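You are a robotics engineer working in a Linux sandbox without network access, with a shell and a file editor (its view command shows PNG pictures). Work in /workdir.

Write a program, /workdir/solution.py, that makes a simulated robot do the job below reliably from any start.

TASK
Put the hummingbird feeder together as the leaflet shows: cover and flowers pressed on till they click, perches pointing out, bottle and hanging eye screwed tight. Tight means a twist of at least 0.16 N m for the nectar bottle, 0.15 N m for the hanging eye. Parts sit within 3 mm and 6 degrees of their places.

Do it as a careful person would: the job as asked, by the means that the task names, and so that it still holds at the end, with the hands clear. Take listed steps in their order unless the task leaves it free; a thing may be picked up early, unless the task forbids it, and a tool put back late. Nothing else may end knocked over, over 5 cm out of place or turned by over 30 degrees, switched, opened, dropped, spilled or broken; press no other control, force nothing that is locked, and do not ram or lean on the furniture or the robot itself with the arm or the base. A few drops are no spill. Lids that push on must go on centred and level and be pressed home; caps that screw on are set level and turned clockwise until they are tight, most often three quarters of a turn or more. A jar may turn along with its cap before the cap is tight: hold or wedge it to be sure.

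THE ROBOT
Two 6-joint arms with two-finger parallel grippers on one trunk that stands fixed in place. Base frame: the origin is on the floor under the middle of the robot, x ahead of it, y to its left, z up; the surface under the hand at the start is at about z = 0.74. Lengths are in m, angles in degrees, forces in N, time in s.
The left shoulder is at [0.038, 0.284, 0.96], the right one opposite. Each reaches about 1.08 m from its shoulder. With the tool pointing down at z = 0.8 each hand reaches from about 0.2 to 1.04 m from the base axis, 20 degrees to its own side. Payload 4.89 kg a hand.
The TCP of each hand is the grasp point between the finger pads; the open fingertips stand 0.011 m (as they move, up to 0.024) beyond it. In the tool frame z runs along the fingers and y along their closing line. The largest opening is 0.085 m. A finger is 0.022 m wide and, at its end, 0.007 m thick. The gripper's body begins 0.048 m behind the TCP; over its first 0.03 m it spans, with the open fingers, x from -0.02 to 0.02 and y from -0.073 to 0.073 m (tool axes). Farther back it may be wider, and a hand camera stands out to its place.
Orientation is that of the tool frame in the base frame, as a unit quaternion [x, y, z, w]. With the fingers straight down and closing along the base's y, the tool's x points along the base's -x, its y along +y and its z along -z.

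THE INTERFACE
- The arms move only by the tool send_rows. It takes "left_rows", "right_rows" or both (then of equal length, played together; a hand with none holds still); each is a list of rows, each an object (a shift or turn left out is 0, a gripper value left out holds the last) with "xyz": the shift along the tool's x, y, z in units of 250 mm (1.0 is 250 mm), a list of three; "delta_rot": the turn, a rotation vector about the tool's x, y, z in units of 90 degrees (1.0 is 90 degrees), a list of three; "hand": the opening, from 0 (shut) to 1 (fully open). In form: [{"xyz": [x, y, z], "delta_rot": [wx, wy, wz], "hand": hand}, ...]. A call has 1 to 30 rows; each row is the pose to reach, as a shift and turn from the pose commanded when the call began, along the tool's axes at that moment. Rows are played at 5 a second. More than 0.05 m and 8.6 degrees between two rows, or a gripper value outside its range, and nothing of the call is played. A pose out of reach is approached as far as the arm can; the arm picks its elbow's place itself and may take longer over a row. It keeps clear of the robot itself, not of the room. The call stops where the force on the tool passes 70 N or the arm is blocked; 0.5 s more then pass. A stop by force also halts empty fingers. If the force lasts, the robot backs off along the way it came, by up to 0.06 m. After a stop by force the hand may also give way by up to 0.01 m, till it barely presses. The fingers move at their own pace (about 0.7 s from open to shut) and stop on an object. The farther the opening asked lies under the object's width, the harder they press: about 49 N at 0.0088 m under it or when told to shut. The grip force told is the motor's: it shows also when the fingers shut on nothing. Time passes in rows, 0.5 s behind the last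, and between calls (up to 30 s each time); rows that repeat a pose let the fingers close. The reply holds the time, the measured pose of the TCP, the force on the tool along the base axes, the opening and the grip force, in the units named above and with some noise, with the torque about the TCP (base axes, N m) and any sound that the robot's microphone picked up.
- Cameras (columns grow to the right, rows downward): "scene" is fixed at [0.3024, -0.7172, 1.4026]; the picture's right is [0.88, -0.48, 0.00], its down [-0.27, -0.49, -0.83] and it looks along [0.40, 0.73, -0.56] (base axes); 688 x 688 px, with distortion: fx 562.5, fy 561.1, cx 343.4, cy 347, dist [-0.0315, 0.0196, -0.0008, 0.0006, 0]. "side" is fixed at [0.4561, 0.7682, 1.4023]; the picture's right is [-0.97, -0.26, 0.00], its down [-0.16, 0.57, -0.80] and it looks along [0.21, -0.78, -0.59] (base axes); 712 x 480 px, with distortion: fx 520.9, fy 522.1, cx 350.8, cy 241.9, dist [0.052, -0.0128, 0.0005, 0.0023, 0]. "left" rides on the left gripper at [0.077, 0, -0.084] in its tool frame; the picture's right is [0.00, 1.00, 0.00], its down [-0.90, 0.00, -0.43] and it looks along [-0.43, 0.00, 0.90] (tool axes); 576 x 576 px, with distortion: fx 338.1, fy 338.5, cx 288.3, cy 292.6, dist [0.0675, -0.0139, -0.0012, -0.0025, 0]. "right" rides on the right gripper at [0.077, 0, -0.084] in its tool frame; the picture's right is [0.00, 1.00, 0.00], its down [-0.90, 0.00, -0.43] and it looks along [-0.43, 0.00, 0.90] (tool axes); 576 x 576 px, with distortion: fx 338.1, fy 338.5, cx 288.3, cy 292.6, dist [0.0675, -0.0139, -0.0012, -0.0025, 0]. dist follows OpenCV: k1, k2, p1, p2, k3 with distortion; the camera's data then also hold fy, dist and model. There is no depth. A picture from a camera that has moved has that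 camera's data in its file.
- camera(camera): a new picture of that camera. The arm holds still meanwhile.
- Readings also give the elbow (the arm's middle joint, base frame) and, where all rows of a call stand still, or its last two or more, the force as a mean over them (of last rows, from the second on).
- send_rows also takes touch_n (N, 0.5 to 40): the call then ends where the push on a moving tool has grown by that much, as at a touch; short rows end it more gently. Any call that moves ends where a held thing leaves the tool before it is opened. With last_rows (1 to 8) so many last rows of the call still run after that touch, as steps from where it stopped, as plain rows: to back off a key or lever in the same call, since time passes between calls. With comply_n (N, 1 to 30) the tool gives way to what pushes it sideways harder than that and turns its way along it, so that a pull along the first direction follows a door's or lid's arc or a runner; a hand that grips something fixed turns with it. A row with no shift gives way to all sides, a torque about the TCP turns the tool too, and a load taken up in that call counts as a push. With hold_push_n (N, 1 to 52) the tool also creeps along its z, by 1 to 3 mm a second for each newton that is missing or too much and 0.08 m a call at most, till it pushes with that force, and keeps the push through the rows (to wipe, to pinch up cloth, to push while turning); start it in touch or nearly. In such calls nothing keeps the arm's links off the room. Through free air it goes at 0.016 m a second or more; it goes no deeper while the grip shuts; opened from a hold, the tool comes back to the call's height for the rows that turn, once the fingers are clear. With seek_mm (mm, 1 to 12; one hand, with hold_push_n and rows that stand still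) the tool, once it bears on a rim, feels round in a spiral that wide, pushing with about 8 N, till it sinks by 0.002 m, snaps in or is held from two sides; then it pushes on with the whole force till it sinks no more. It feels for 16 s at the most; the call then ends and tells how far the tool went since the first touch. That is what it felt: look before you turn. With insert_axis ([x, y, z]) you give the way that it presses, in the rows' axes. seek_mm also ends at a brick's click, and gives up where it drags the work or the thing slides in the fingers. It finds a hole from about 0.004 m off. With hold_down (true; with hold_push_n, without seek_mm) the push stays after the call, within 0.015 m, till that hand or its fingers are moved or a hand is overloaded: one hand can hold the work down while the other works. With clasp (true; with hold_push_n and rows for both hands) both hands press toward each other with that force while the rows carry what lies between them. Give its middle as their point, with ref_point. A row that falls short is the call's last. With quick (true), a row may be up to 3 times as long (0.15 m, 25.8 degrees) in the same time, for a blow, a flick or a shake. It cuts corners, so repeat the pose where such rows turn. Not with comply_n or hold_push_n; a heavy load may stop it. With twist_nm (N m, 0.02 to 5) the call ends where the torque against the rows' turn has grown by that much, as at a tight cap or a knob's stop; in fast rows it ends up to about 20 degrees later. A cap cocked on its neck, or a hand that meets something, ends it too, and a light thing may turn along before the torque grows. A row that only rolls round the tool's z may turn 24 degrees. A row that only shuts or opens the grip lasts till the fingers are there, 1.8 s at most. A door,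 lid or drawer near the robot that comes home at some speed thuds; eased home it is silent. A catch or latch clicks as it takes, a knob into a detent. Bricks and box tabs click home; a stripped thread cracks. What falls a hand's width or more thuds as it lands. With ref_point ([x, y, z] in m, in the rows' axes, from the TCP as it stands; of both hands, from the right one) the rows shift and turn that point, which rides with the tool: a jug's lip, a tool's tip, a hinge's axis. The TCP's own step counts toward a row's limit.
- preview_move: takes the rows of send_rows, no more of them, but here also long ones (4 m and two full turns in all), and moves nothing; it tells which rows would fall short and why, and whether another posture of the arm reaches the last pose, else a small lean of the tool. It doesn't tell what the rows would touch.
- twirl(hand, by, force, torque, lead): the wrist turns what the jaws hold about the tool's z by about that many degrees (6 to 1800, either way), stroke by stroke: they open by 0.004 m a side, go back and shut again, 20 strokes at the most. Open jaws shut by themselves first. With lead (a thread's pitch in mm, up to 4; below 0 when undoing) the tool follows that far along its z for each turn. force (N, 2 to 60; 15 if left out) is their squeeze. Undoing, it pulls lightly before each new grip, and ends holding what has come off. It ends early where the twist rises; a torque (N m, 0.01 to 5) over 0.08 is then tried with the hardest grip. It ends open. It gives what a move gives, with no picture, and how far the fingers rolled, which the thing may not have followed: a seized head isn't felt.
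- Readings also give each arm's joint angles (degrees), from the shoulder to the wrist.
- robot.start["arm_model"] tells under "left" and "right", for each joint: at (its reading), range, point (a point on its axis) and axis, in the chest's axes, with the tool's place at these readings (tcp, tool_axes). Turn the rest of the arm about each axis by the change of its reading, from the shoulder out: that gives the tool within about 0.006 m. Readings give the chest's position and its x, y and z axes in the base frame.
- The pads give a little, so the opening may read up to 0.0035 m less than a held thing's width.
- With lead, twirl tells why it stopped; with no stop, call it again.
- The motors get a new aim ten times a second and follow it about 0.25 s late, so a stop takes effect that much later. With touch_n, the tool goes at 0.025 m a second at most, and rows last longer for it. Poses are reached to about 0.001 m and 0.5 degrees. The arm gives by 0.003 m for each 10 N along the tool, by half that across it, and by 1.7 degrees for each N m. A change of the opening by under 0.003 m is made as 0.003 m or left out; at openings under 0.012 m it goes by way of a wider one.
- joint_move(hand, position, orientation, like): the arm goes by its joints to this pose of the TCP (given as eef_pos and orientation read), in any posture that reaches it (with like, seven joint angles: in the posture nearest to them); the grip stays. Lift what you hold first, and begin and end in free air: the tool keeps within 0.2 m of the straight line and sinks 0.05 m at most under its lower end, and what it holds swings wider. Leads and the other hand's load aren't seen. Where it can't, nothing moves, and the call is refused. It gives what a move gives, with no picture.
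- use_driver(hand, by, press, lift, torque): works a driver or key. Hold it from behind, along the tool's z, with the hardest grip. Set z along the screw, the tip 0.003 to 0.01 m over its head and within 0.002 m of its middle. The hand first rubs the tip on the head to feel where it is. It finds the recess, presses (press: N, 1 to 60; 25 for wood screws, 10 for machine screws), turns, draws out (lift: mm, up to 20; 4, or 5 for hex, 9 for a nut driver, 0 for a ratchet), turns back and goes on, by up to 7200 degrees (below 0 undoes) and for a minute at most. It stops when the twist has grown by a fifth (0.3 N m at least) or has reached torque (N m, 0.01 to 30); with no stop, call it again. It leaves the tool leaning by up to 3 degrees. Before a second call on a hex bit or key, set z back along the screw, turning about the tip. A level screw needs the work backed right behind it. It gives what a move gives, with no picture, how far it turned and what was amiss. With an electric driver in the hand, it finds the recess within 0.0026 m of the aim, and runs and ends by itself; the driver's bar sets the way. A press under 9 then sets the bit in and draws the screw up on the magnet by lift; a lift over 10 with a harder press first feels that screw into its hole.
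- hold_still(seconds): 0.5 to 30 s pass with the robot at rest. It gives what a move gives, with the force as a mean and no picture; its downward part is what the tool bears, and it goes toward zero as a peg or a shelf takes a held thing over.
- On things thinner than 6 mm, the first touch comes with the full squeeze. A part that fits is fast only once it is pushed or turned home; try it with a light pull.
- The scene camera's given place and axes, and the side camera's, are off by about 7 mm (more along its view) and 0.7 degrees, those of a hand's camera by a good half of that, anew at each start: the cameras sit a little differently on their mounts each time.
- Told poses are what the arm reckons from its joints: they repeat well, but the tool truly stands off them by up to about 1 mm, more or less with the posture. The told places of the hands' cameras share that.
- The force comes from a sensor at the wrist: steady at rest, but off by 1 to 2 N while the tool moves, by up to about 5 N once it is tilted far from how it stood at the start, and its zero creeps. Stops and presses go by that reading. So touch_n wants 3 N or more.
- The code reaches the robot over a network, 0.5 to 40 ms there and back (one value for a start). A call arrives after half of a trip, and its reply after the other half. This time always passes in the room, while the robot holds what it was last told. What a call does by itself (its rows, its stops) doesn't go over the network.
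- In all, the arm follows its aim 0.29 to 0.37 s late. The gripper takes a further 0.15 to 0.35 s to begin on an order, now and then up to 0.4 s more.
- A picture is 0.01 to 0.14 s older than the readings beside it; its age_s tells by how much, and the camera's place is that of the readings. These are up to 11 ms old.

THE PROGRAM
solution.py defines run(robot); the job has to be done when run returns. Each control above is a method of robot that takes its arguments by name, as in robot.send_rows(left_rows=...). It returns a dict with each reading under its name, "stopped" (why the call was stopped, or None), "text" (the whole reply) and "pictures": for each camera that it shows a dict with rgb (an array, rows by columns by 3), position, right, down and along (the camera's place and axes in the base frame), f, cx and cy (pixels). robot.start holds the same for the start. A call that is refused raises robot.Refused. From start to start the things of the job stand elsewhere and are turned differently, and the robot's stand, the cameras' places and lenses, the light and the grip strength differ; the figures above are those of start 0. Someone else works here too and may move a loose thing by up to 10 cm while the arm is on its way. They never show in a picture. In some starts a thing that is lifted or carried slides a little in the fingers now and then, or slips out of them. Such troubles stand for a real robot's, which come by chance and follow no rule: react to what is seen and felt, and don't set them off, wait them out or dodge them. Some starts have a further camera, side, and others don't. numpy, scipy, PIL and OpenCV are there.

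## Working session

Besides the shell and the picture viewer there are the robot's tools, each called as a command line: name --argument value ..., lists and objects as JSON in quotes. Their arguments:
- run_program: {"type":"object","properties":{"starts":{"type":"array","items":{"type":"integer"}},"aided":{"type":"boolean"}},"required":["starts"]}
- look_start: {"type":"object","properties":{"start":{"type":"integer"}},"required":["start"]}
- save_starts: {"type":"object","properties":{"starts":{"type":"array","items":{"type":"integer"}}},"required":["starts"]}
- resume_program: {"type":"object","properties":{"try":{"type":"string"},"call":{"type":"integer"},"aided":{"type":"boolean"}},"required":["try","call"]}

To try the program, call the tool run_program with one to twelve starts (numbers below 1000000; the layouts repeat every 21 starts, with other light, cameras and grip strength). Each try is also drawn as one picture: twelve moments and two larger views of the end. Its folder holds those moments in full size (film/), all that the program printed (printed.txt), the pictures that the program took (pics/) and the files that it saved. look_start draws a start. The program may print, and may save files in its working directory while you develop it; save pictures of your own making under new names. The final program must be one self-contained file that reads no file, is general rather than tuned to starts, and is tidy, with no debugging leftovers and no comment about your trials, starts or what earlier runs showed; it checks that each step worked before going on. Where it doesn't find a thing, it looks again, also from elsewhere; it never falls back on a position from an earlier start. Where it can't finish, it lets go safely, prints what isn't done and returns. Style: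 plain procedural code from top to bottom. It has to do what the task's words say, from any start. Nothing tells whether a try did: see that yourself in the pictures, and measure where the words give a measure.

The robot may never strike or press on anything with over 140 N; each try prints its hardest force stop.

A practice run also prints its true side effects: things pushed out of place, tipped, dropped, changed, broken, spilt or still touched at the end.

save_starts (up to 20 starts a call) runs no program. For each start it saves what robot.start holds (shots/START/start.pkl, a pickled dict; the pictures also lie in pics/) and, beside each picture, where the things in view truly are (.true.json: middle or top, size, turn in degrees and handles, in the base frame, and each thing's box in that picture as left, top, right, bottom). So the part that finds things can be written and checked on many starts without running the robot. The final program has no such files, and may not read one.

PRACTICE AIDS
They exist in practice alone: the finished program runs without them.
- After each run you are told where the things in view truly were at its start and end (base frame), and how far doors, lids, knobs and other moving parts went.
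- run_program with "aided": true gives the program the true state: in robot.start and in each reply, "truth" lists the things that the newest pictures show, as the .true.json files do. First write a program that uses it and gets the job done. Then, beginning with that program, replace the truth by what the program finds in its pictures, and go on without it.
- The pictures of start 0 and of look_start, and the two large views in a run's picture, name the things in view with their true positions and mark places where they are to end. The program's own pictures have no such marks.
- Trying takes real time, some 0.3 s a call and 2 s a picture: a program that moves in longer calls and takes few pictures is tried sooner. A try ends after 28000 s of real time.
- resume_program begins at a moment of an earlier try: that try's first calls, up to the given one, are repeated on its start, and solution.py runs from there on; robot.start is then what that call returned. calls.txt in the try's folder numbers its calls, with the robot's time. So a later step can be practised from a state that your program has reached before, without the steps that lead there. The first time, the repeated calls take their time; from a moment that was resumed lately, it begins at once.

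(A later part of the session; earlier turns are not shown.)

```bash
cd /workdir; cat src/c_see.py
```

```text
# ---------------------------------------------------------------- seeing

def read_picture(hand, picture, tool, opening):
    """Undoes the lens and the colour cast, and marks the parts' colours and what the fingers hide."""
    focal, centre = picture["f"], np.array([picture["cx"], picture["cy"]])
    lens = np.array([[focal, 0, centre[0]], [0, picture["fy"], centre[1]], [0, 0, 1]])
    plain = np.array([[focal, 0, centre[0]], [0, focal, centre[1]], [0, 0, 1]])
    rgb = cv2.undistort(picture["rgb"], lens, np.array(picture["dist"], float), None, plain).astype(np.float32)
    sample = rgb[::4, ::4].reshape(-1, 3)
    grey = sample[(sample.max(1) > 90) & (np.ptp(sample, axis=1) < 0.28 * sample.max(1))]
    rgb /= np.median(grey / grey.mean(1, keepdims=True), axis=0)
    smooth = cv2.GaussianBlur(rgb, (0, 0), 0.7)
    r, g, b = np.moveaxis(smooth, 2, 0)
    rosy, warm = (r - g) / (r + 12), (g - b) / (r + 12)
    masks = {"green": (g - np.maximum(r, b)) / (g + 12) > 0.17,
             "yellow": (warm > 0.42) & (g > 0.66 * r) & (r > 0.95 * g),
             "red": (rosy > 0.36) & (warm < 0.13)}
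    masks["pink"] = (rosy > 0.05) & (warm < 0.3 * rosy) & ~masks["red"]
    masks["wood"] = (rosy > 0.1) & (warm > 0.15) & ~masks["yellow"]
    for colour, mask in masks.items():
        mask = mask.astype(np.uint8)
        if colour in ("pink", "wood"):
            mask = cv2.morphologyEx(cv2.medianBlur(mask, 5), cv2.MORPH_OPEN, np.ones((5, 5), np.uint8))
            mask = 1 - grown(~grown(mask, 6), 6).astype(np.uint8)
        borders = cv2.findContours(mask, cv2.RETR_EXTERNAL, cv2.CHAIN_APPROX_NONE)[0]
        masks[colour] = cv2.drawContours(mask, borders, -1, 1, cv2.FILLED) > 0
    masks["pink"] &= ~masks["red"]
    view = {"hand": hand, "camera": camera_pose(picture), "tool": tool, "focal": focal, "centre": centre,
            "rgb": rgb, "masks": masks}
    tip, half = fingertip(opening), opening / 2
    pad = box(-12, 12, half - 0.5, half + 9, tip - 40, tip + 1)
    pads = paint(outlines(view, [pad, pad * (1, -1, 1)], tool), rgb.shape[:2])
    dark = (smooth.max(2) < 75) & (np.ptp(smooth, axis=2) < 14)
    view["hidden"] = grown(dark | pads, 1)
    covered = view["hidden"].copy()
    view["edges"] = {}
    for colour, mask in masks.items():
        view["edges"][colour] = find_edges(rgb, mask, covered)
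        covered |= mask
    view["covered"] = covered
    return view


def camera_pose(picture):
    pose = shift(*1000 * np.array(picture["position"]))
    pose[:3, :3] = Rotation.from_matrix(np.array([picture["right"], picture["down"], picture["along"]]).T).as_matrix()
    return pose


def look(hand):
    picture = world["robot"].camera(camera=hand)["pictures"][hand]
    return read_picture(hand, picture, tool_of(hand), opening_of(hand))


def find_edges(rgb, mask, covered):
    """Points on a mask's border, to a fraction of a pixel, with their outward directions."""
    borders = cv2.findContours(mask.astype(np.uint8), cv2.RETR_EXTERNAL, cv2.CHAIN_APPROX_NONE)[0]
    points = np.vstack([np.zeros((0, 2), int)] + [border[::2, 0] for border in borders if len(border) > 20])
    soft = cv2.GaussianBlur(mask.astype(np.float32), (0, 0), 1.5)
    normals = -np.stack([cv2.Sobel(soft, cv2.CV_32F, *order)[points[:, 1], points[:, 0]]
                         for order in ((1, 0), (0, 1))], 1)
    normals /= norm(normals, axis=1, keepdims=True) + 1e-9
    probes = points[:, None] + np.arange(-2, 3.1, 0.5)[:, None] * normals[:, None]
    colours = np.stack([map_coordinates(rgb[..., k], probes[..., ::-1].T, order=1, mode="nearest").T
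                        for k in range(3)], 2)
    contrast = colours[:, :1] - colours[:, -1:]
    share = ((colours - colours[:, -1:]) * contrast).sum(2) / ((contrast ** 2).sum(2) + 1e-6)
    points = points + (np.clip(share, 0, 1).sum(1, keepdims=True) / 2 - 2.25) * normals
    column, row = np.clip(np.round(probes[:, -1]).astype(int), 0, len(mask) - 1).T
    keep = (points.min(1) > 4) & (points.max(1) < len(mask) - 5) & ~(mask | covered)[row, column]
    return points[keep], normals[keep]


def camera_of(view):
    return view["camera"] @ world["mount error"][view["hand"]]


def project(view, points):
    local = placed(inv(camera_of(view)), points)
    return view["centre"] + view["focal"] * local[..., :2] / np.maximum(local[..., 2:], 20)


def on_level(view, pixel, height):
    """The point at a height that a pixel shows."""
    camera = camera_of(view)
    ray = camera[:3, :3] @ np.r_[(pixel - view["centre"]) / view["focal"], 1]
    return camera[:3, 3] + ray * (height - camera[2, 3]) / min(ray[2], -1e-3)


def outlines(view, pieces, pose):
    return [cv2.convexHull(project(view, placed(pose, piece)).astype(np.float32))[:, 0] for piece in pieces]


def paint(polygons, size, corner=(0, 0), scale=1.0):
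    """The pixels whose middles lie within any of the convex polygons."""
    fine = np.zeros((3 * size[0], 3 * size[1]), np.uint8)
    for polygon in polygons:
        cv2.fillConvexPoly(fine, np.round(((polygon - corner) * scale * 3 + 1) * 16).astype(np.int32), 1, shift=4)
    return fine[1::3, 1::3] > 0


def grown(mask, radius):
    return cv2.dilate(mask.astype(np.uint8), cv2.getStructuringElement(cv2.MORPH_ELLIPSE, (2 * radius + 1,) * 2)) > 0


def stencil(view, kind, pose, scale=1.0):
    """A thing's silhouette and a band round it, with the picture's pixel at their corner."""
    polygons = outlines(view, SHAPES[kind][COLOUR[kind]], pose)
    low, high = np.vstack(polygons).min(0), np.vstack(polygons).max(0)
    band = int(np.clip(round(0.07 * (high - low).max() * scale), 2, 6))
    corner = np.floor(low - (band + 1) / scale)
    size = np.ceil((high - corner) * scale).astype(int)[::-1] + band + 2
    inside = paint(polygons, size, corner, scale)
    return inside, grown(inside, band) & ~inside, corner


def cut_out(image, corner, size, scale=1.0, border=0.0):
    if scale < 1:
        image = cv2.blur(image.astype(np.float32), (int(0.5 / scale) * 2 + 1,) * 2)
    mapping = np.array([[scale, 0, -scale * corner[0]], [0, scale, -scale * corner[1]]])
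    return cv2.warpAffine(image.astype(np.float32), mapping, (int(size[1]), int(size[0])), borderValue=border)


def in_sight(view, kind, pose):
    local = placed(inv(camera_of(view)), middle_of(kind, pose))
    return 40 < local[2] and norm(local) < 560 and np.abs(local[:2]).max() < 0.85 * local[2]


def same_place(thing, kind, pose):
    return COLOUR[thing["kind"]] == COLOUR[kind] and norm(middle_of(thing["kind"], thing["pose"]) - middle_of(kind, pose)) < 16


def silhouettes(view, listed, colour=None):
    """The outlines of the listed things, or of what they have of one colour."""
    return [polygon for thing in listed if placed(inv(camera_of(view)), thing["pose"][:3, 3])[2] > 60
            for own, pieces in SHAPES[thing["kind"]].items() if colour in (None, own)
            for polygon in outlines(view, pieces, thing["pose"])]


def likeness(views, kind, pose):
    """How well the pictures show a thing at a pose (1 at best), and in how many it would be seen.

    What others of its colour fill doesn't count, nor what higher things or unknown ones may hide.
    """
    scores, weights, middle = [0.0], [1e-6], middle_of(kind, pose)
    others = [thing for thing in things if norm((thing["pose"][:3, 3] - middle)[:2]) < 220 and not same_place(thing, kind, pose)]
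    higher = [thing for thing in others if middle_of(thing["kind"], thing["pose"])[2] > middle[2]]
    for view in views:
        if in_sight(view, kind, pose):
            inside, band, corner = stencil(view, kind, pose)
            own, hidden, covered = (cut_out(mask, corner, inside.shape, border=border) > 0 for mask, border in
                                    ((view["masks"][COLOUR[kind]], 0), (view["hidden"], 1), (view["covered"], 1)))
            taken = paint(silhouettes(view, others, COLOUR[kind]) + silhouettes(view, higher), inside.shape, corner)
            clear = ~grown(taken, 2) & (own | ~hidden)
            shown = clear & (own | ~covered | paint(silhouettes(view, others), inside.shape, corner))
            if shown[inside].mean() > 0.3 and (band & clear).any():
                scores.append(own[inside & shown].mean() - own[band & clear].mean())
                weights.append(shown[inside].mean())
    return np.average(scores, weights=weights), sum(weights)


def outline_gaps(view, colour, pieces, pose, gate):
    """For the edges near a shape's outline: their distance from it, its normal and its point in space."""
    corners = [placed(pose, piece) for piece in pieces]
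    pixels = [project(view, piece) for piece in corners]
    edges, normals = view["edges"][colour]
    near = ((edges > np.vstack(pixels).min(0) - gate) & (edges < np.vstack(pixels).max(0) + gate)).all(1)
    edges, normals = edges[near], normals[near]
    gaps, across, points = np.full(len(edges), np.inf), np.zeros((len(edges), 2)), np.zeros((len(edges), 3))
    for corner, pixel in zip(corners, pixels):
        starts = cv2.convexHull(pixel.astype(np.float32), returnPoints=False)[:, 0]
        ends = np.roll(starts, -1)
        sides = pixel[ends] - pixel[starts]
        lengths = norm(sides, axis=1) + 1e-9
        out = sides[:, ::-1] * (1, -1) / lengths[:, None]
        heights = np.where(lengths > 1e-3, edges @ out.T - (out * pixel[starts]).sum(1), -np.inf)
        nearer = heights.max(1) < gaps
        k = heights.argmax(1)[nearer]
        share = np.clip(((edges[nearer] - pixel[starts[k]]) * sides[k]).sum(1) / lengths[k] ** 2, 0, 1)[:, None]
        gaps[nearer], across[nearer] = heights.max(1)[nearer], out[k]
        points[nearer] = (1 - share) * corner[starts[k]] + share * corner[ends[k]]
    keep = (np.abs(gaps) < gate) & ((across * normals).sum(1) > 0.5)
    return gaps[keep], across[keep], points[keep]


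def fit(views, kind, pose, spread, axes=np.eye(3), pivot=None, calibrate=False):
    """Moves a shape till its outlines lie on the pictures' edges.

    spread tells how far it may be off along the axes and about them, through its middle or a pivot.
    The outlines may also swell a little, as blur makes them. With calibrate, the camera's place on
    its mount is found as well.
    """
    views = [view for view in views if in_sight(view, kind, pose)]
    firmness = 1 / np.r_[spread, 0.5, [4] * 3, [0.5] * 3][:13 if calibrate else 7]
    total = np.zeros(len(firmness))
    for gate in (30, 30, 20) * calibrate + (14, 14, 10, 7, 5, 3, 3, 2, 2):
        middle = middle_of(kind, pose) if pivot is None else pivot
        rows, wanted = [np.diag(firmness)], [-firmness * total]
        for view in views:
            camera = camera_of(view)
            for colour in SHAPES[kind].keys() & view["edges"].keys():
                gaps, across, points = outline_gaps(view, colour, SHAPES[kind][colour], pose, gate)
                local = placed(inv(camera), points)
                pull = np.c_[across, -(across * local[:, :2]).sum(1) / local[:, 2]] * view["focal"] / local[:, 2:]
                force = pull @ camera[:3, :3].T
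                slopes = np.c_[force @ axes, np.radians(np.cross(points - middle, force)) @ axes, np.ones(len(gaps)),
                               -pull, -np.radians(np.cross(local, pull))][:, :len(total)]
                weights = (1 - (gaps / gate) ** 2) / max(1.0, gate / 3) * (0.3 if colour == "pink" else 1.0)
                rows.append(slopes * weights[:, None])
                wanted.append((gaps - total[6]) * weights)
        step = np.linalg.lstsq(np.vstack(rows), np.concatenate(wanted), rcond=None)[0]
        total += step
        pose = shift(*axes @ step[:3]) @ about(middle, turn(*axes @ step[3:6])) @ pose
        if calibrate:
            hand = views[0]["hand"]
            world["mount error"][hand] = world["mount error"][hand] @ shift(*step[7:10]) @ turn(*step[10:])
    return pose


FLAT = (30, 30, 0.001, 0.001, 0.001, 30)  # the spread of a thing that lies flat on its support
LEANING = (30, 30, 6, 12, 12, 30)          # and of one that may lean on another


def lying(kind, down, yaw, point, level):
    """The pose of a thing that lies on a level with its middle over a point."""
    pose = turn(z=yaw) @ turn_onto(down, -UP)
    middle = middle_of(kind, pose)
    return shift(point[0] - middle[0], point[1] - middle[1], level - placed(pose, SKIN[kind])[:, 2].min()) @ pose


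def aligned(views, pose, yaws):
    """The base's pose after the turn at which its sockets and the parts on it fall best on their colours."""
    marks = [("red", points) for points in around(box(68, 75, -5, 5, 22, 30), 4)]
    marks += [(COLOUR[thing["kind"]], placed(thing["seat"], SKIN[thing["kind"]][::5]))
              for thing in mounted("flower") + mounted("perch")]
    poses, match = np.array([pose @ turn(z=yaw) for yaw in yaws]), -0.001 * np.abs(yaws)
    for view in views:
        for colour, points in marks:
            pixels = project(view, points @ poses[:, :3, :3].transpose(0, 2, 1) + pose[:3, 3])
            match += map_coordinates(view["masks"][colour].astype(float), pixels.T[::-1], order=0).mean(0) / len(views)
    return poses[match.argmax()]


def settle(views, kind, pose):
    """Fits a thing as lying flat or, where several pictures show that clearly better, as leaning."""
    pose = fit(views, kind, pose, FLAT)
    if kind == "base":
        pose = fit(views, kind, aligned(views, pose, np.arange(-44, 45, 2)), FLAT)
    score, seen = likeness(views, kind, pose)
    if seen > 1.2 and score < 0.85 and kind != "base":
        leaning = fit(views, kind, pose, LEANING)
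        height = placed(leaning, SKIN[kind])[:, 2].min() - TABLE
        leaning = fit(views, kind, shift(z=max(-height, 0)) @ leaning, FLAT)
        better = likeness(views, kind, leaning)[0]
        if better > score + 0.05 and (height > 5 or angle_between(leaning[2, :3], pose[2, :3]) > 5):
            return leaning, better - 0.04
    return pose, score


def guesses(view, kind, blob, fresh, level):
    """For each way to lie and each turn, the place in a blob where a thing's silhouette matches best."""
    spot = np.array([blob[0] + blob[2] / 2, blob[1] + blob[3] / 2])
    span = np.ptp(SKIN[kind], axis=0).max() * view["focal"] / norm(on_level(view, spot, level) - camera_of(view)[:3, 3])
    if fresh[blob[1]:blob[1] + blob[3], blob[0]:blob[0] + blob[2]].sum() < 0.04 * span ** 2:
        return []
    scale = min(1.0, 48 / span)
    corner, size = blob[:2] - span, np.ceil((blob[[3, 2]] + 2 * span) * scale)
    own = cut_out(fresh, corner, size, scale)
    signs = own - (1 - cut_out(view["covered"], corner, size, scale, border=1.0))
    found = []
    for down, period in LIES[kind]:
        for yaw in range(0, period, 15):
            height = middle_of(kind, lying(kind, down, 0, (0, 0), level))[2]
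            pose = lying(kind, down, yaw, on_level(view, spot, height), level)
            inside, band, origin = stencil(view, kind, pose, scale)
            if (np.array(inside.shape) <= size).all():
                match = (cv2.matchTemplate(signs, inside.astype(np.float32), cv2.TM_CCORR) / inside.sum()
                         - cv2.matchTemplate(own, band.astype(np.float32), cv2.TM_CCORR) / band.sum())
                _, score, _, best = cv2.minMaxLoc(match)
                point = on_level(view, spot + corner + np.array(best) / scale - origin, height)
                found.append((score, kind, lying(kind, down, yaw, point, level)))
    return found


def on_table(point):
    return 470 < point[0] < 1100 and abs(point[1]) < 600


def identify(view, views, colour, blob, fresh):
    """The thing that explains a blob of colour best in all the pictures, or None."""
    point = on_level(view, blob[:2] + blob[2:4] / 2, TABLE + 12)
    if not on_table(point) or norm(point - camera_of(view)[:3, 3]) > 520:
        return None
    kinds = [kind for kind in world["kinds"] if COLOUR[kind] == colour]
    found = [guess for kind in kinds for guess in guesses(view, kind, blob, fresh, TABLE)]
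    if any(norm((point - base["pose"][:3, 3])[:2]) < 90 for base in loose("base")):
        found += [guess for kind in kinds if kind in ("flower", "perch", "eye")
                  for guess in guesses(view, kind, blob, fresh, TABLE + 31)]
    tried, best = [], {"score": 0.7 if colour == "red" else 0.55}
    for score, kind, pose in sorted(found, key=lambda guess: -guess[0]):
        before = [at for other, at in tried if other == kind]
        if score > 0.1 and len(before) < 4 and all(abs(pose[2, 3] - at[2, 3]) > 1 or norm(turn_of(inv(at) @ pose)) > 35
                                                   for at in before):
            tried.append((kind, pose))
            pose, score = settle(views, kind, fit([view], kind, pose, FLAT))
            # Things mostly stand upright, and a basin fills nearly all of a cover's outline.
            score += 0.1 * (kind == "basin") - 0.02 * (pose[2, 2] < 0.99)
            if score > best["score"] and likeness(views, kind, pose)[1] > 0.55:
                if kind == "base":
                    pose = aligned(views, pose, np.arange(-180, 180, 90))
                best = {"kind": kind, "pose": pose, "score": score}
    return best if "kind" in best else None


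def unexplained(view, colour):
    """The pixels of a colour that belong to no known thing."""
    return view["masks"][colour] & ~grown(paint(silhouettes(view, things, colour), view["hidden"].shape), 3)


def take_stock(views, colours=("red", "green", "yellow", "pink", "wood")):
    """Brings the list of things up to date: follows those that moved a little, drops those that are gone, adds new ones."""
    for thing in [thing for kind in world["kinds"] for thing in loose(kind)]:
        score, seen = likeness(views, thing["kind"], thing["pose"])
        if seen > 0.55 and score < 0.75:
            forget(thing)
            pose, score = settle(views, thing["kind"], thing["pose"])
            if score > 0.35:
                things.append(thing)
                set_pose(thing, pose if score > 0.55 else thing["pose"])
    for colour in colours:
        blobs = [(view, blob) for view in views
                 for blob in cv2.connectedComponentsWithStats(unexplained(view, colour).astype(np.uint8))[2][1:] if blob[4] > 60]
        for view, blob in sorted(blobs, key=lambda pair: norm(pair[1][:2] + pair[1][2:4] / 2 - pair[0]["centre"] * (1, 0.75))):
            while True:
                thing = identify(view, views, colour, blob, unexplained(view, colour))
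                if thing is None or not add(thing):
                    break


def add(thing):
    """Lists a newly seen thing, unless it is one that is listed there already."""
    if any(same_place(other, thing["kind"], thing["pose"]) for other in things):
        return False
    if thing["kind"] == "base":
        for other in loose("base") + [other for kind in SEATS for other in loose(kind)
                                      if norm(other["pose"][:2, 3] - thing["pose"][:2, 3]) < 80]:
            forget(other)
    things.append(thing)
    set_pose(thing, thing["pose"])
    return True


def facing(hand, orientation, point, distance, spot=(0, -0.23)):
    """The pose, turned like orientation and high enough, whose camera has a point at a spot of its picture."""
    ray = orientation[:3, :3] @ world["mount"][:3, :3] @ np.r_[spot, 1] / norm(np.r_[spot, 1])
    pose = shift(*point - ray * distance - placed(orientation, world["mount"][:3, 3])) @ orientation
    return shift(*ray * shortfall(hand, pose) / min(ray[2], -0.5)) @ pose


def look_at(hand, point, distance, yaw=0, spot=(0, -0.23)):
    """Takes a picture of a point, with the tool leaning outward as far as reach demands. Gives a list of views."""
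    for lean in range(0, 51, 10):
        orientation = turn(*lean * np.cross(outward(hand, point), UP)) @ turn(z=yaw) @ DOWN
        pose = facing(hand, orientation, point, distance, spot)
        if arm_angles(hand, pose) is not None:
            return [look(hand)] if travel(hand, pose, None if hand in held else WIDE) else []
    return []
```

```bash
cd /workdir; cat src/d_plan.py
```

```text
def survey(yaw=0):
    """Pictures of the whole work top, by each hand for its own side."""
    return [view for hand in HANDS for x, y in ((620, 340), (900, 340), (900, 110), (620, 110))
            for view in look_at(hand, np.array([x, y * SIDE[hand], TABLE]), 370, yaw)]


def look_round(point):
    """Looks at a place from two sides."""
    hand = next(iter(held), "left" if point[1] > 0 else "right")
    take_stock(look_at(hand, point, 290, -45) + look_at(hand, point, 290, 45))


def find(kind, count=1):
    """The loose things of a kind, after looking all over the table again if too few are known."""
    for yaw in (0, 50, -50):
        if len(loose(kind)) < count:
            take_stock(survey(yaw))
    if not loose(kind):
        raise RuntimeError(f"no {kind} is to be seen")
    return loose(kind)


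def follow(thing, views):
    """Measures a thing afresh. If it isn't there as it was, looks for it close by and tells so."""
    pose, score = settle(views, thing["kind"], thing["pose"])
    if score > (0.6 if thing["kind"] == "bottle" else 0.72):
        set_pose(thing, pose)
        return True
    forget(thing)
    look_round(middle_of(thing["kind"], thing["pose"]))
    return False


def calibrate(hand):
    """Finds how a hand's camera sits on its mount, from pictures of one large part from near and far and all sides."""
    for _ in range(3):
        thing = min(loose("basin") + loose("cover") or find("basin"), key=lambda thing: norm(thing["pose"][:2, 3] - (500, 0)))
        kind, point = thing["kind"], middle_of(thing["kind"], thing["pose"])
        views = [view for yaw, distance, spot in ((-135, 170, (0, -0.3)), (-90, 310, (-0.1, -0.4)), (-45, 170, (0.25, -0.3)),
                                                  (45, 170, (0, -0.3)), (90, 310, (0.1, -0.4)), (135, 170, (-0.25, -0.3)))
                 for view in look_at(hand, point, distance, yaw, spot)]
        pose = fit(views, kind, lying(kind, -UP, turn_of(thing["pose"])[2], point, TABLE), FLAT, calibrate=True)
        if len(views) > 3 and all(likeness([view], kind, pose)[0] > 0.8 for view in views):
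            set_pose(thing, pose)
            return
        world["mount error"][hand] = np.eye(4)
        take_stock(views[-1:])
    raise RuntimeError(f"the {hand} camera's pictures don't agree")


# ---------------------------------------------------------------- choosing grips and places

def pinches(kind):
    """Tool poses in a part's own frame that pinch it, each with its width and whether it holds the low end."""
    found = []
    for low, table in ((False, PINCHES), (True, LOW_PINCHES)):
        for width, height, past, radius, yaws, leans in table.get(kind, []):
            for lean in leans:
                side = -1 if lean < 0 else 1
                corner = shift(side * ((11 + past) * min(abs(lean), 90) / 90 - 11), radius, -height if low else height)
                pose = corner @ turn(y=-lean) @ shift(x=11 * side) @ DOWN @ shift(z=-fingertip(width))
                found += [{"pose": turn(x=180 * low) @ turn(z=yaw) @ pose, "width": width, "low": low, "lean": abs(lean)}
                          for yaw in yaws]
    return found


def rough_pinches(thing):
    """Pinches from above that hold a thing as it lies, well enough to carry it to a better place."""
    kind, found = thing["kind"], []
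    points, middle = placed(thing["pose"], SKIN[kind]), middle_of(kind, thing["pose"])
    floor = max(points[:, 2].min() + 2, points[:, 2].max() - 40)
    heading = max(thing["pose"][:2, 0], thing["pose"][:2, 2], key=norm)
    for yaw in np.degrees(np.arctan2(heading[1], heading[0])) + ALL_ROUND:
        for lean in LEANS + (-55, 55):
            for offset in range(-36, 37, 9):
                frame = shift(*middle[:2], floor + 11 * abs(np.sin(np.radians(lean)))) @ turn(z=yaw) @ shift(x=offset)
                frame = frame @ turn(y=lean) @ DOWN
                local = placed(inv(frame), points)
                local = local[(np.abs(local[:, 0]) < 13) & (local[:, 2] < 2)]
                if len(local) and 3 < np.ptp(local[:, 1]) < WIDE - 16:
                    low, high = local[:, 1].min(), local[:, 1].max()
                    spots = np.array([local[np.abs(local[:, 1] - side) < 0.7].mean(0) for side in (low, high)])
                    skew = angle_between(spots[1] - spots[0], (0, 1, 0))
                    if skew < 15 and np.abs(spots[:, 0]).max() < 8 and spots[:, 2].max() < -2:
                        pose = inv(thing["pose"]) @ frame @ shift(0, (low + high) / 2, -fingertip(high - low))
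                        found.append({"pose": pose, "width": high - low, "low": False, "lean": 30 + skew + abs(offset) / 2})
    return found


def backed(tool, height):
    """The tool drawn back along its fingers till it is so much higher."""
    return tool @ shift(z=height / min(tool[2, 2], -0.5))


def posture(hand, tool):
    """What it costs that the tool leans, that the wrist is rolled and that the camera looks flatly."""
    roll = angle_between(-tool[:3, 0], outward(hand, tool[:3, 3]))
    sight = angle_between(tool[:3, :3] @ (-77, 0, 170), -UP)
    return angle_between(tool[:3, 2], -UP) + 0.04 * roll + 0.5 * max(0.0, sight - 35)


def obstacles(but):
    return [placed(thing["pose"], SKIN[thing["kind"]]) for thing in things if thing is not but]


def strain(hand, tool, start, width, opening, clouds):
    """What it costs to come to a pose from a start: little room and a stretched arm. Infinite if it can't be done."""
    corners = placed(tool, np.vstack([hand_points(width), hand_points(opening)]))
    if corners[:, 2].min() < TABLE + 0.8:
        return np.inf
    # The leaflet leans back somewhere behind the parts.
    cost = max(0.0, (corners[:, 0] - 0.45 * (corners[:, 2] - TABLE)).max() - max(980, tool[0, 3] + 12))
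    boxes = np.vstack([hand_boxes(opening), hand_boxes(width)[:1]])
    way = between(tool, start, 18.0)
    for points in clouds:
        points = points[norm(points - tool[:3, 3], axis=1) < 230]
        if len(points):
            gap = min(hand_gap(pose, boxes, points) for pose in [tool] + way)
            if gap < 1.2:
                return np.inf
            cost += 3 * max(0.0, 9 - gap)
    points = np.vstack(clouds + [np.zeros((1, 3))])
    for pose in (shift(z=25) @ tool, tool, start):
        angles = arm_angles(hand, pose)
        if angles is None:
            return np.inf
        joints = np.vstack([arm_pose(hand, angles)[1][2:], placed(pose, 150 * -UP)])
        links = np.vstack([np.linspace(a, b, 7) for a, b in zip(joints, joints[1:])])
        if links[:, 2].min() < TABLE + 75 or cKDTree(links).query(points, distance_upper_bound=72)[0].min() < 72:
            return np.inf
        cost += 0.4 * max(0.0, 35 - angles[2])
    top, angles = overhead(hand, start)
    if angles is None or any(hand_gap(pose, boxes, points) < 8 for pose in between(start, top, 30.0)):
        return np.inf
    return cost


def plan_place(hand, thing, grip, width, goals):
    """The cost and the number of the goal at which a part, so gripped, is best put down."""
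    clouds = obstacles(thing)
    tools = [goal @ inv(grip) for goal in goals]
    best = (np.inf, None)
    for bound, k in sorted((posture(hand, tool), k) for k, tool in enumerate(tools)):
        if bound > min(best[0] - 12, 85):
            break
        cost = bound + strain(hand, tools[k], shift(z=45) @ tools[k], width, width + 8, clouds)
        if cost < best[0] and not bumps(thing, goals[k]):
            best = (cost, k)
    return best


def bumps(thing, pose):
    """Whether a part, lowered to a pose, would meet a loose thing other than the basin."""
    own = placed(pose, SKIN[thing["kind"]])
    others = np.vstack([placed(other["pose"], SKIN[other["kind"]]) for other in things if other is not thing
                        and "seat" not in other and other["kind"] not in ("basin", "base")] + [np.zeros((1, 3))])
    others = others[others[:, 2] > own[:, 2].min() - 5]
    return len(others) > 0 and cKDTree(own[:, :2]).query(others[:, :2], distance_upper_bound=5)[0].min() < 5


def plan_meeting(giver, thing, giving, width):
    """The taker's pinch and the part's pose at which the hands meet in a V, low over a free spot, or None."""
    taker, options = OTHER[giver], []
    own = placed(giving, np.vstack([hand_points(width, 5), hand_points(width + 12, 5)]))
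    for pinch in pinches(thing["kind"]):
        spread = angle_between(giving[:3, 2], pinch["pose"][:3, 2])
        if not pinch["low"] and 55 < spread < 170:
            alike = abs(giving[:3, 1] @ pinch["pose"][:3, 1])
            options.append((pinch["lean"] + 25 * alike + 0.3 * abs(spread - 90), pinch))
    spots, clouds, tries = (free_spot(thing, 130), (640, 0)), obstacles(thing), 0
    for _, pinch in sorted(options, key=lambda option: option[0]):
        taking = pinch["pose"]
        boxes = np.vstack([hand_boxes(pinch["width"]), hand_boxes(pinch["width"] + 18)])
        if tries == 8 or min(hand_gap(taking @ shift(z=-back), boxes, own) for back in (0, 15, 30)) < 3:
            continue
        tries += 1
        across, down = giving[:3, 2] - taking[:3, 2], giving[:3, 2] + taking[:3, 2]
        frame = np.eye(4)
        frame[1, :3], frame[2, :3] = -SIDE[giver] * across / norm(across), -down / norm(down)
        frame[0, :3] = np.cross(frame[1, :3], frame[2, :3])
        for spot, lift, pitch in product(spots, (15, 90), (0, -25, 20)):
            pose = shift(*spot, TABLE) @ turn(y=pitch) @ frame @ shift(*-(giving[:3, 3] + taking[:3, 3]) / 2)
            pose = shift(z=lift + max(shortfall(giver, pose @ giving), shortfall(taker, pose @ taking))) @ pose
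            if all(strain(hand, pose @ tool, pose @ tool @ shift(z=-100), width, width + 18, clouds) < 20
                   for hand, tool in ((giver, giving), (taker, taking))):
                return pinch, pose
    return None


def plan_pick(choice, hands, goals, near=None):
    """The best thing to pick up, with hand, pinch and opening, or None. Poses like near are preferred.

    The pinch lets the thing be put at one of the goals; with no goals, it only has to hold.
    """
    kind, options = choice[0]["kind"], []
    for thing in choice:
        for pinch in pinches(kind) + ([] if goals else rough_pinches(thing)):
            tool = thing["pose"] @ pinch["pose"]
            if tool[2, 2] < -0.5:
                extra = (50 if pinch["low"] else pinch["lean"]) + (0 if near is None else 0.1 * norm(turn_of(inv(near) @ tool)))
                options += [(posture(hand, tool) + extra, hand, thing, pinch, tool) for hand in hands]
    clouds = {id(thing): obstacles(thing) for thing in choice}
    least, best = np.inf, None
    for bound, hand, thing, pinch, tool in sorted(options, key=lambda option: option[0]):
        if bound > least - 2:
            break
        width, own = pinch["width"], placed(thing["pose"], SKIN[kind])
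        if arm_angles(hand, tool) is None or hand_gap(tool, hand_boxes(width + 8)[1:], own) < 1:
            continue
        cost, play = min((bound + 16 - play + strain(hand, tool, backed(tool, 68), width, width + play, clouds[id(thing)]), play)
                         for play in (16, 9))
        if cost < least - 2:
            if not goals or (plan_meeting(hand, thing, pinch["pose"], width) if pinch["low"] else
                             plan_place(hand, thing, inv(pinch["pose"]), width, goals)[1] is not None):
                least, best = cost, (hand, thing, pinch, width + play)
    return best


def free_spot(thing, wanted):
    """The place within easy reach of both arms that has most room round it, up to the room wanted."""
    spots = np.array([(x, y) for x in range(560, 781, 10) for y in range(-200, 201, 10)] + [thing["pose"][:2, 3]])
    room = np.full(len(spots), float(wanted))
    for other in things:
        if other is not thing:
            gaps = cKDTree(placed(other["pose"], SKIN[other["kind"]])[:, :2]).query(spots)[0]
            room = np.minimum(room, gaps - (25 if other["kind"] in ("bottle", "moat", "eye") else 0))
    worth = room - 0.08 * norm(spots - (640, 0), axis=1)
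    worth[-1] += 8 if 560 < spots[-1, 0] < 780 and abs(spots[-1, 1]) < 200 else -np.inf
    return spots[worth.argmax()]
```

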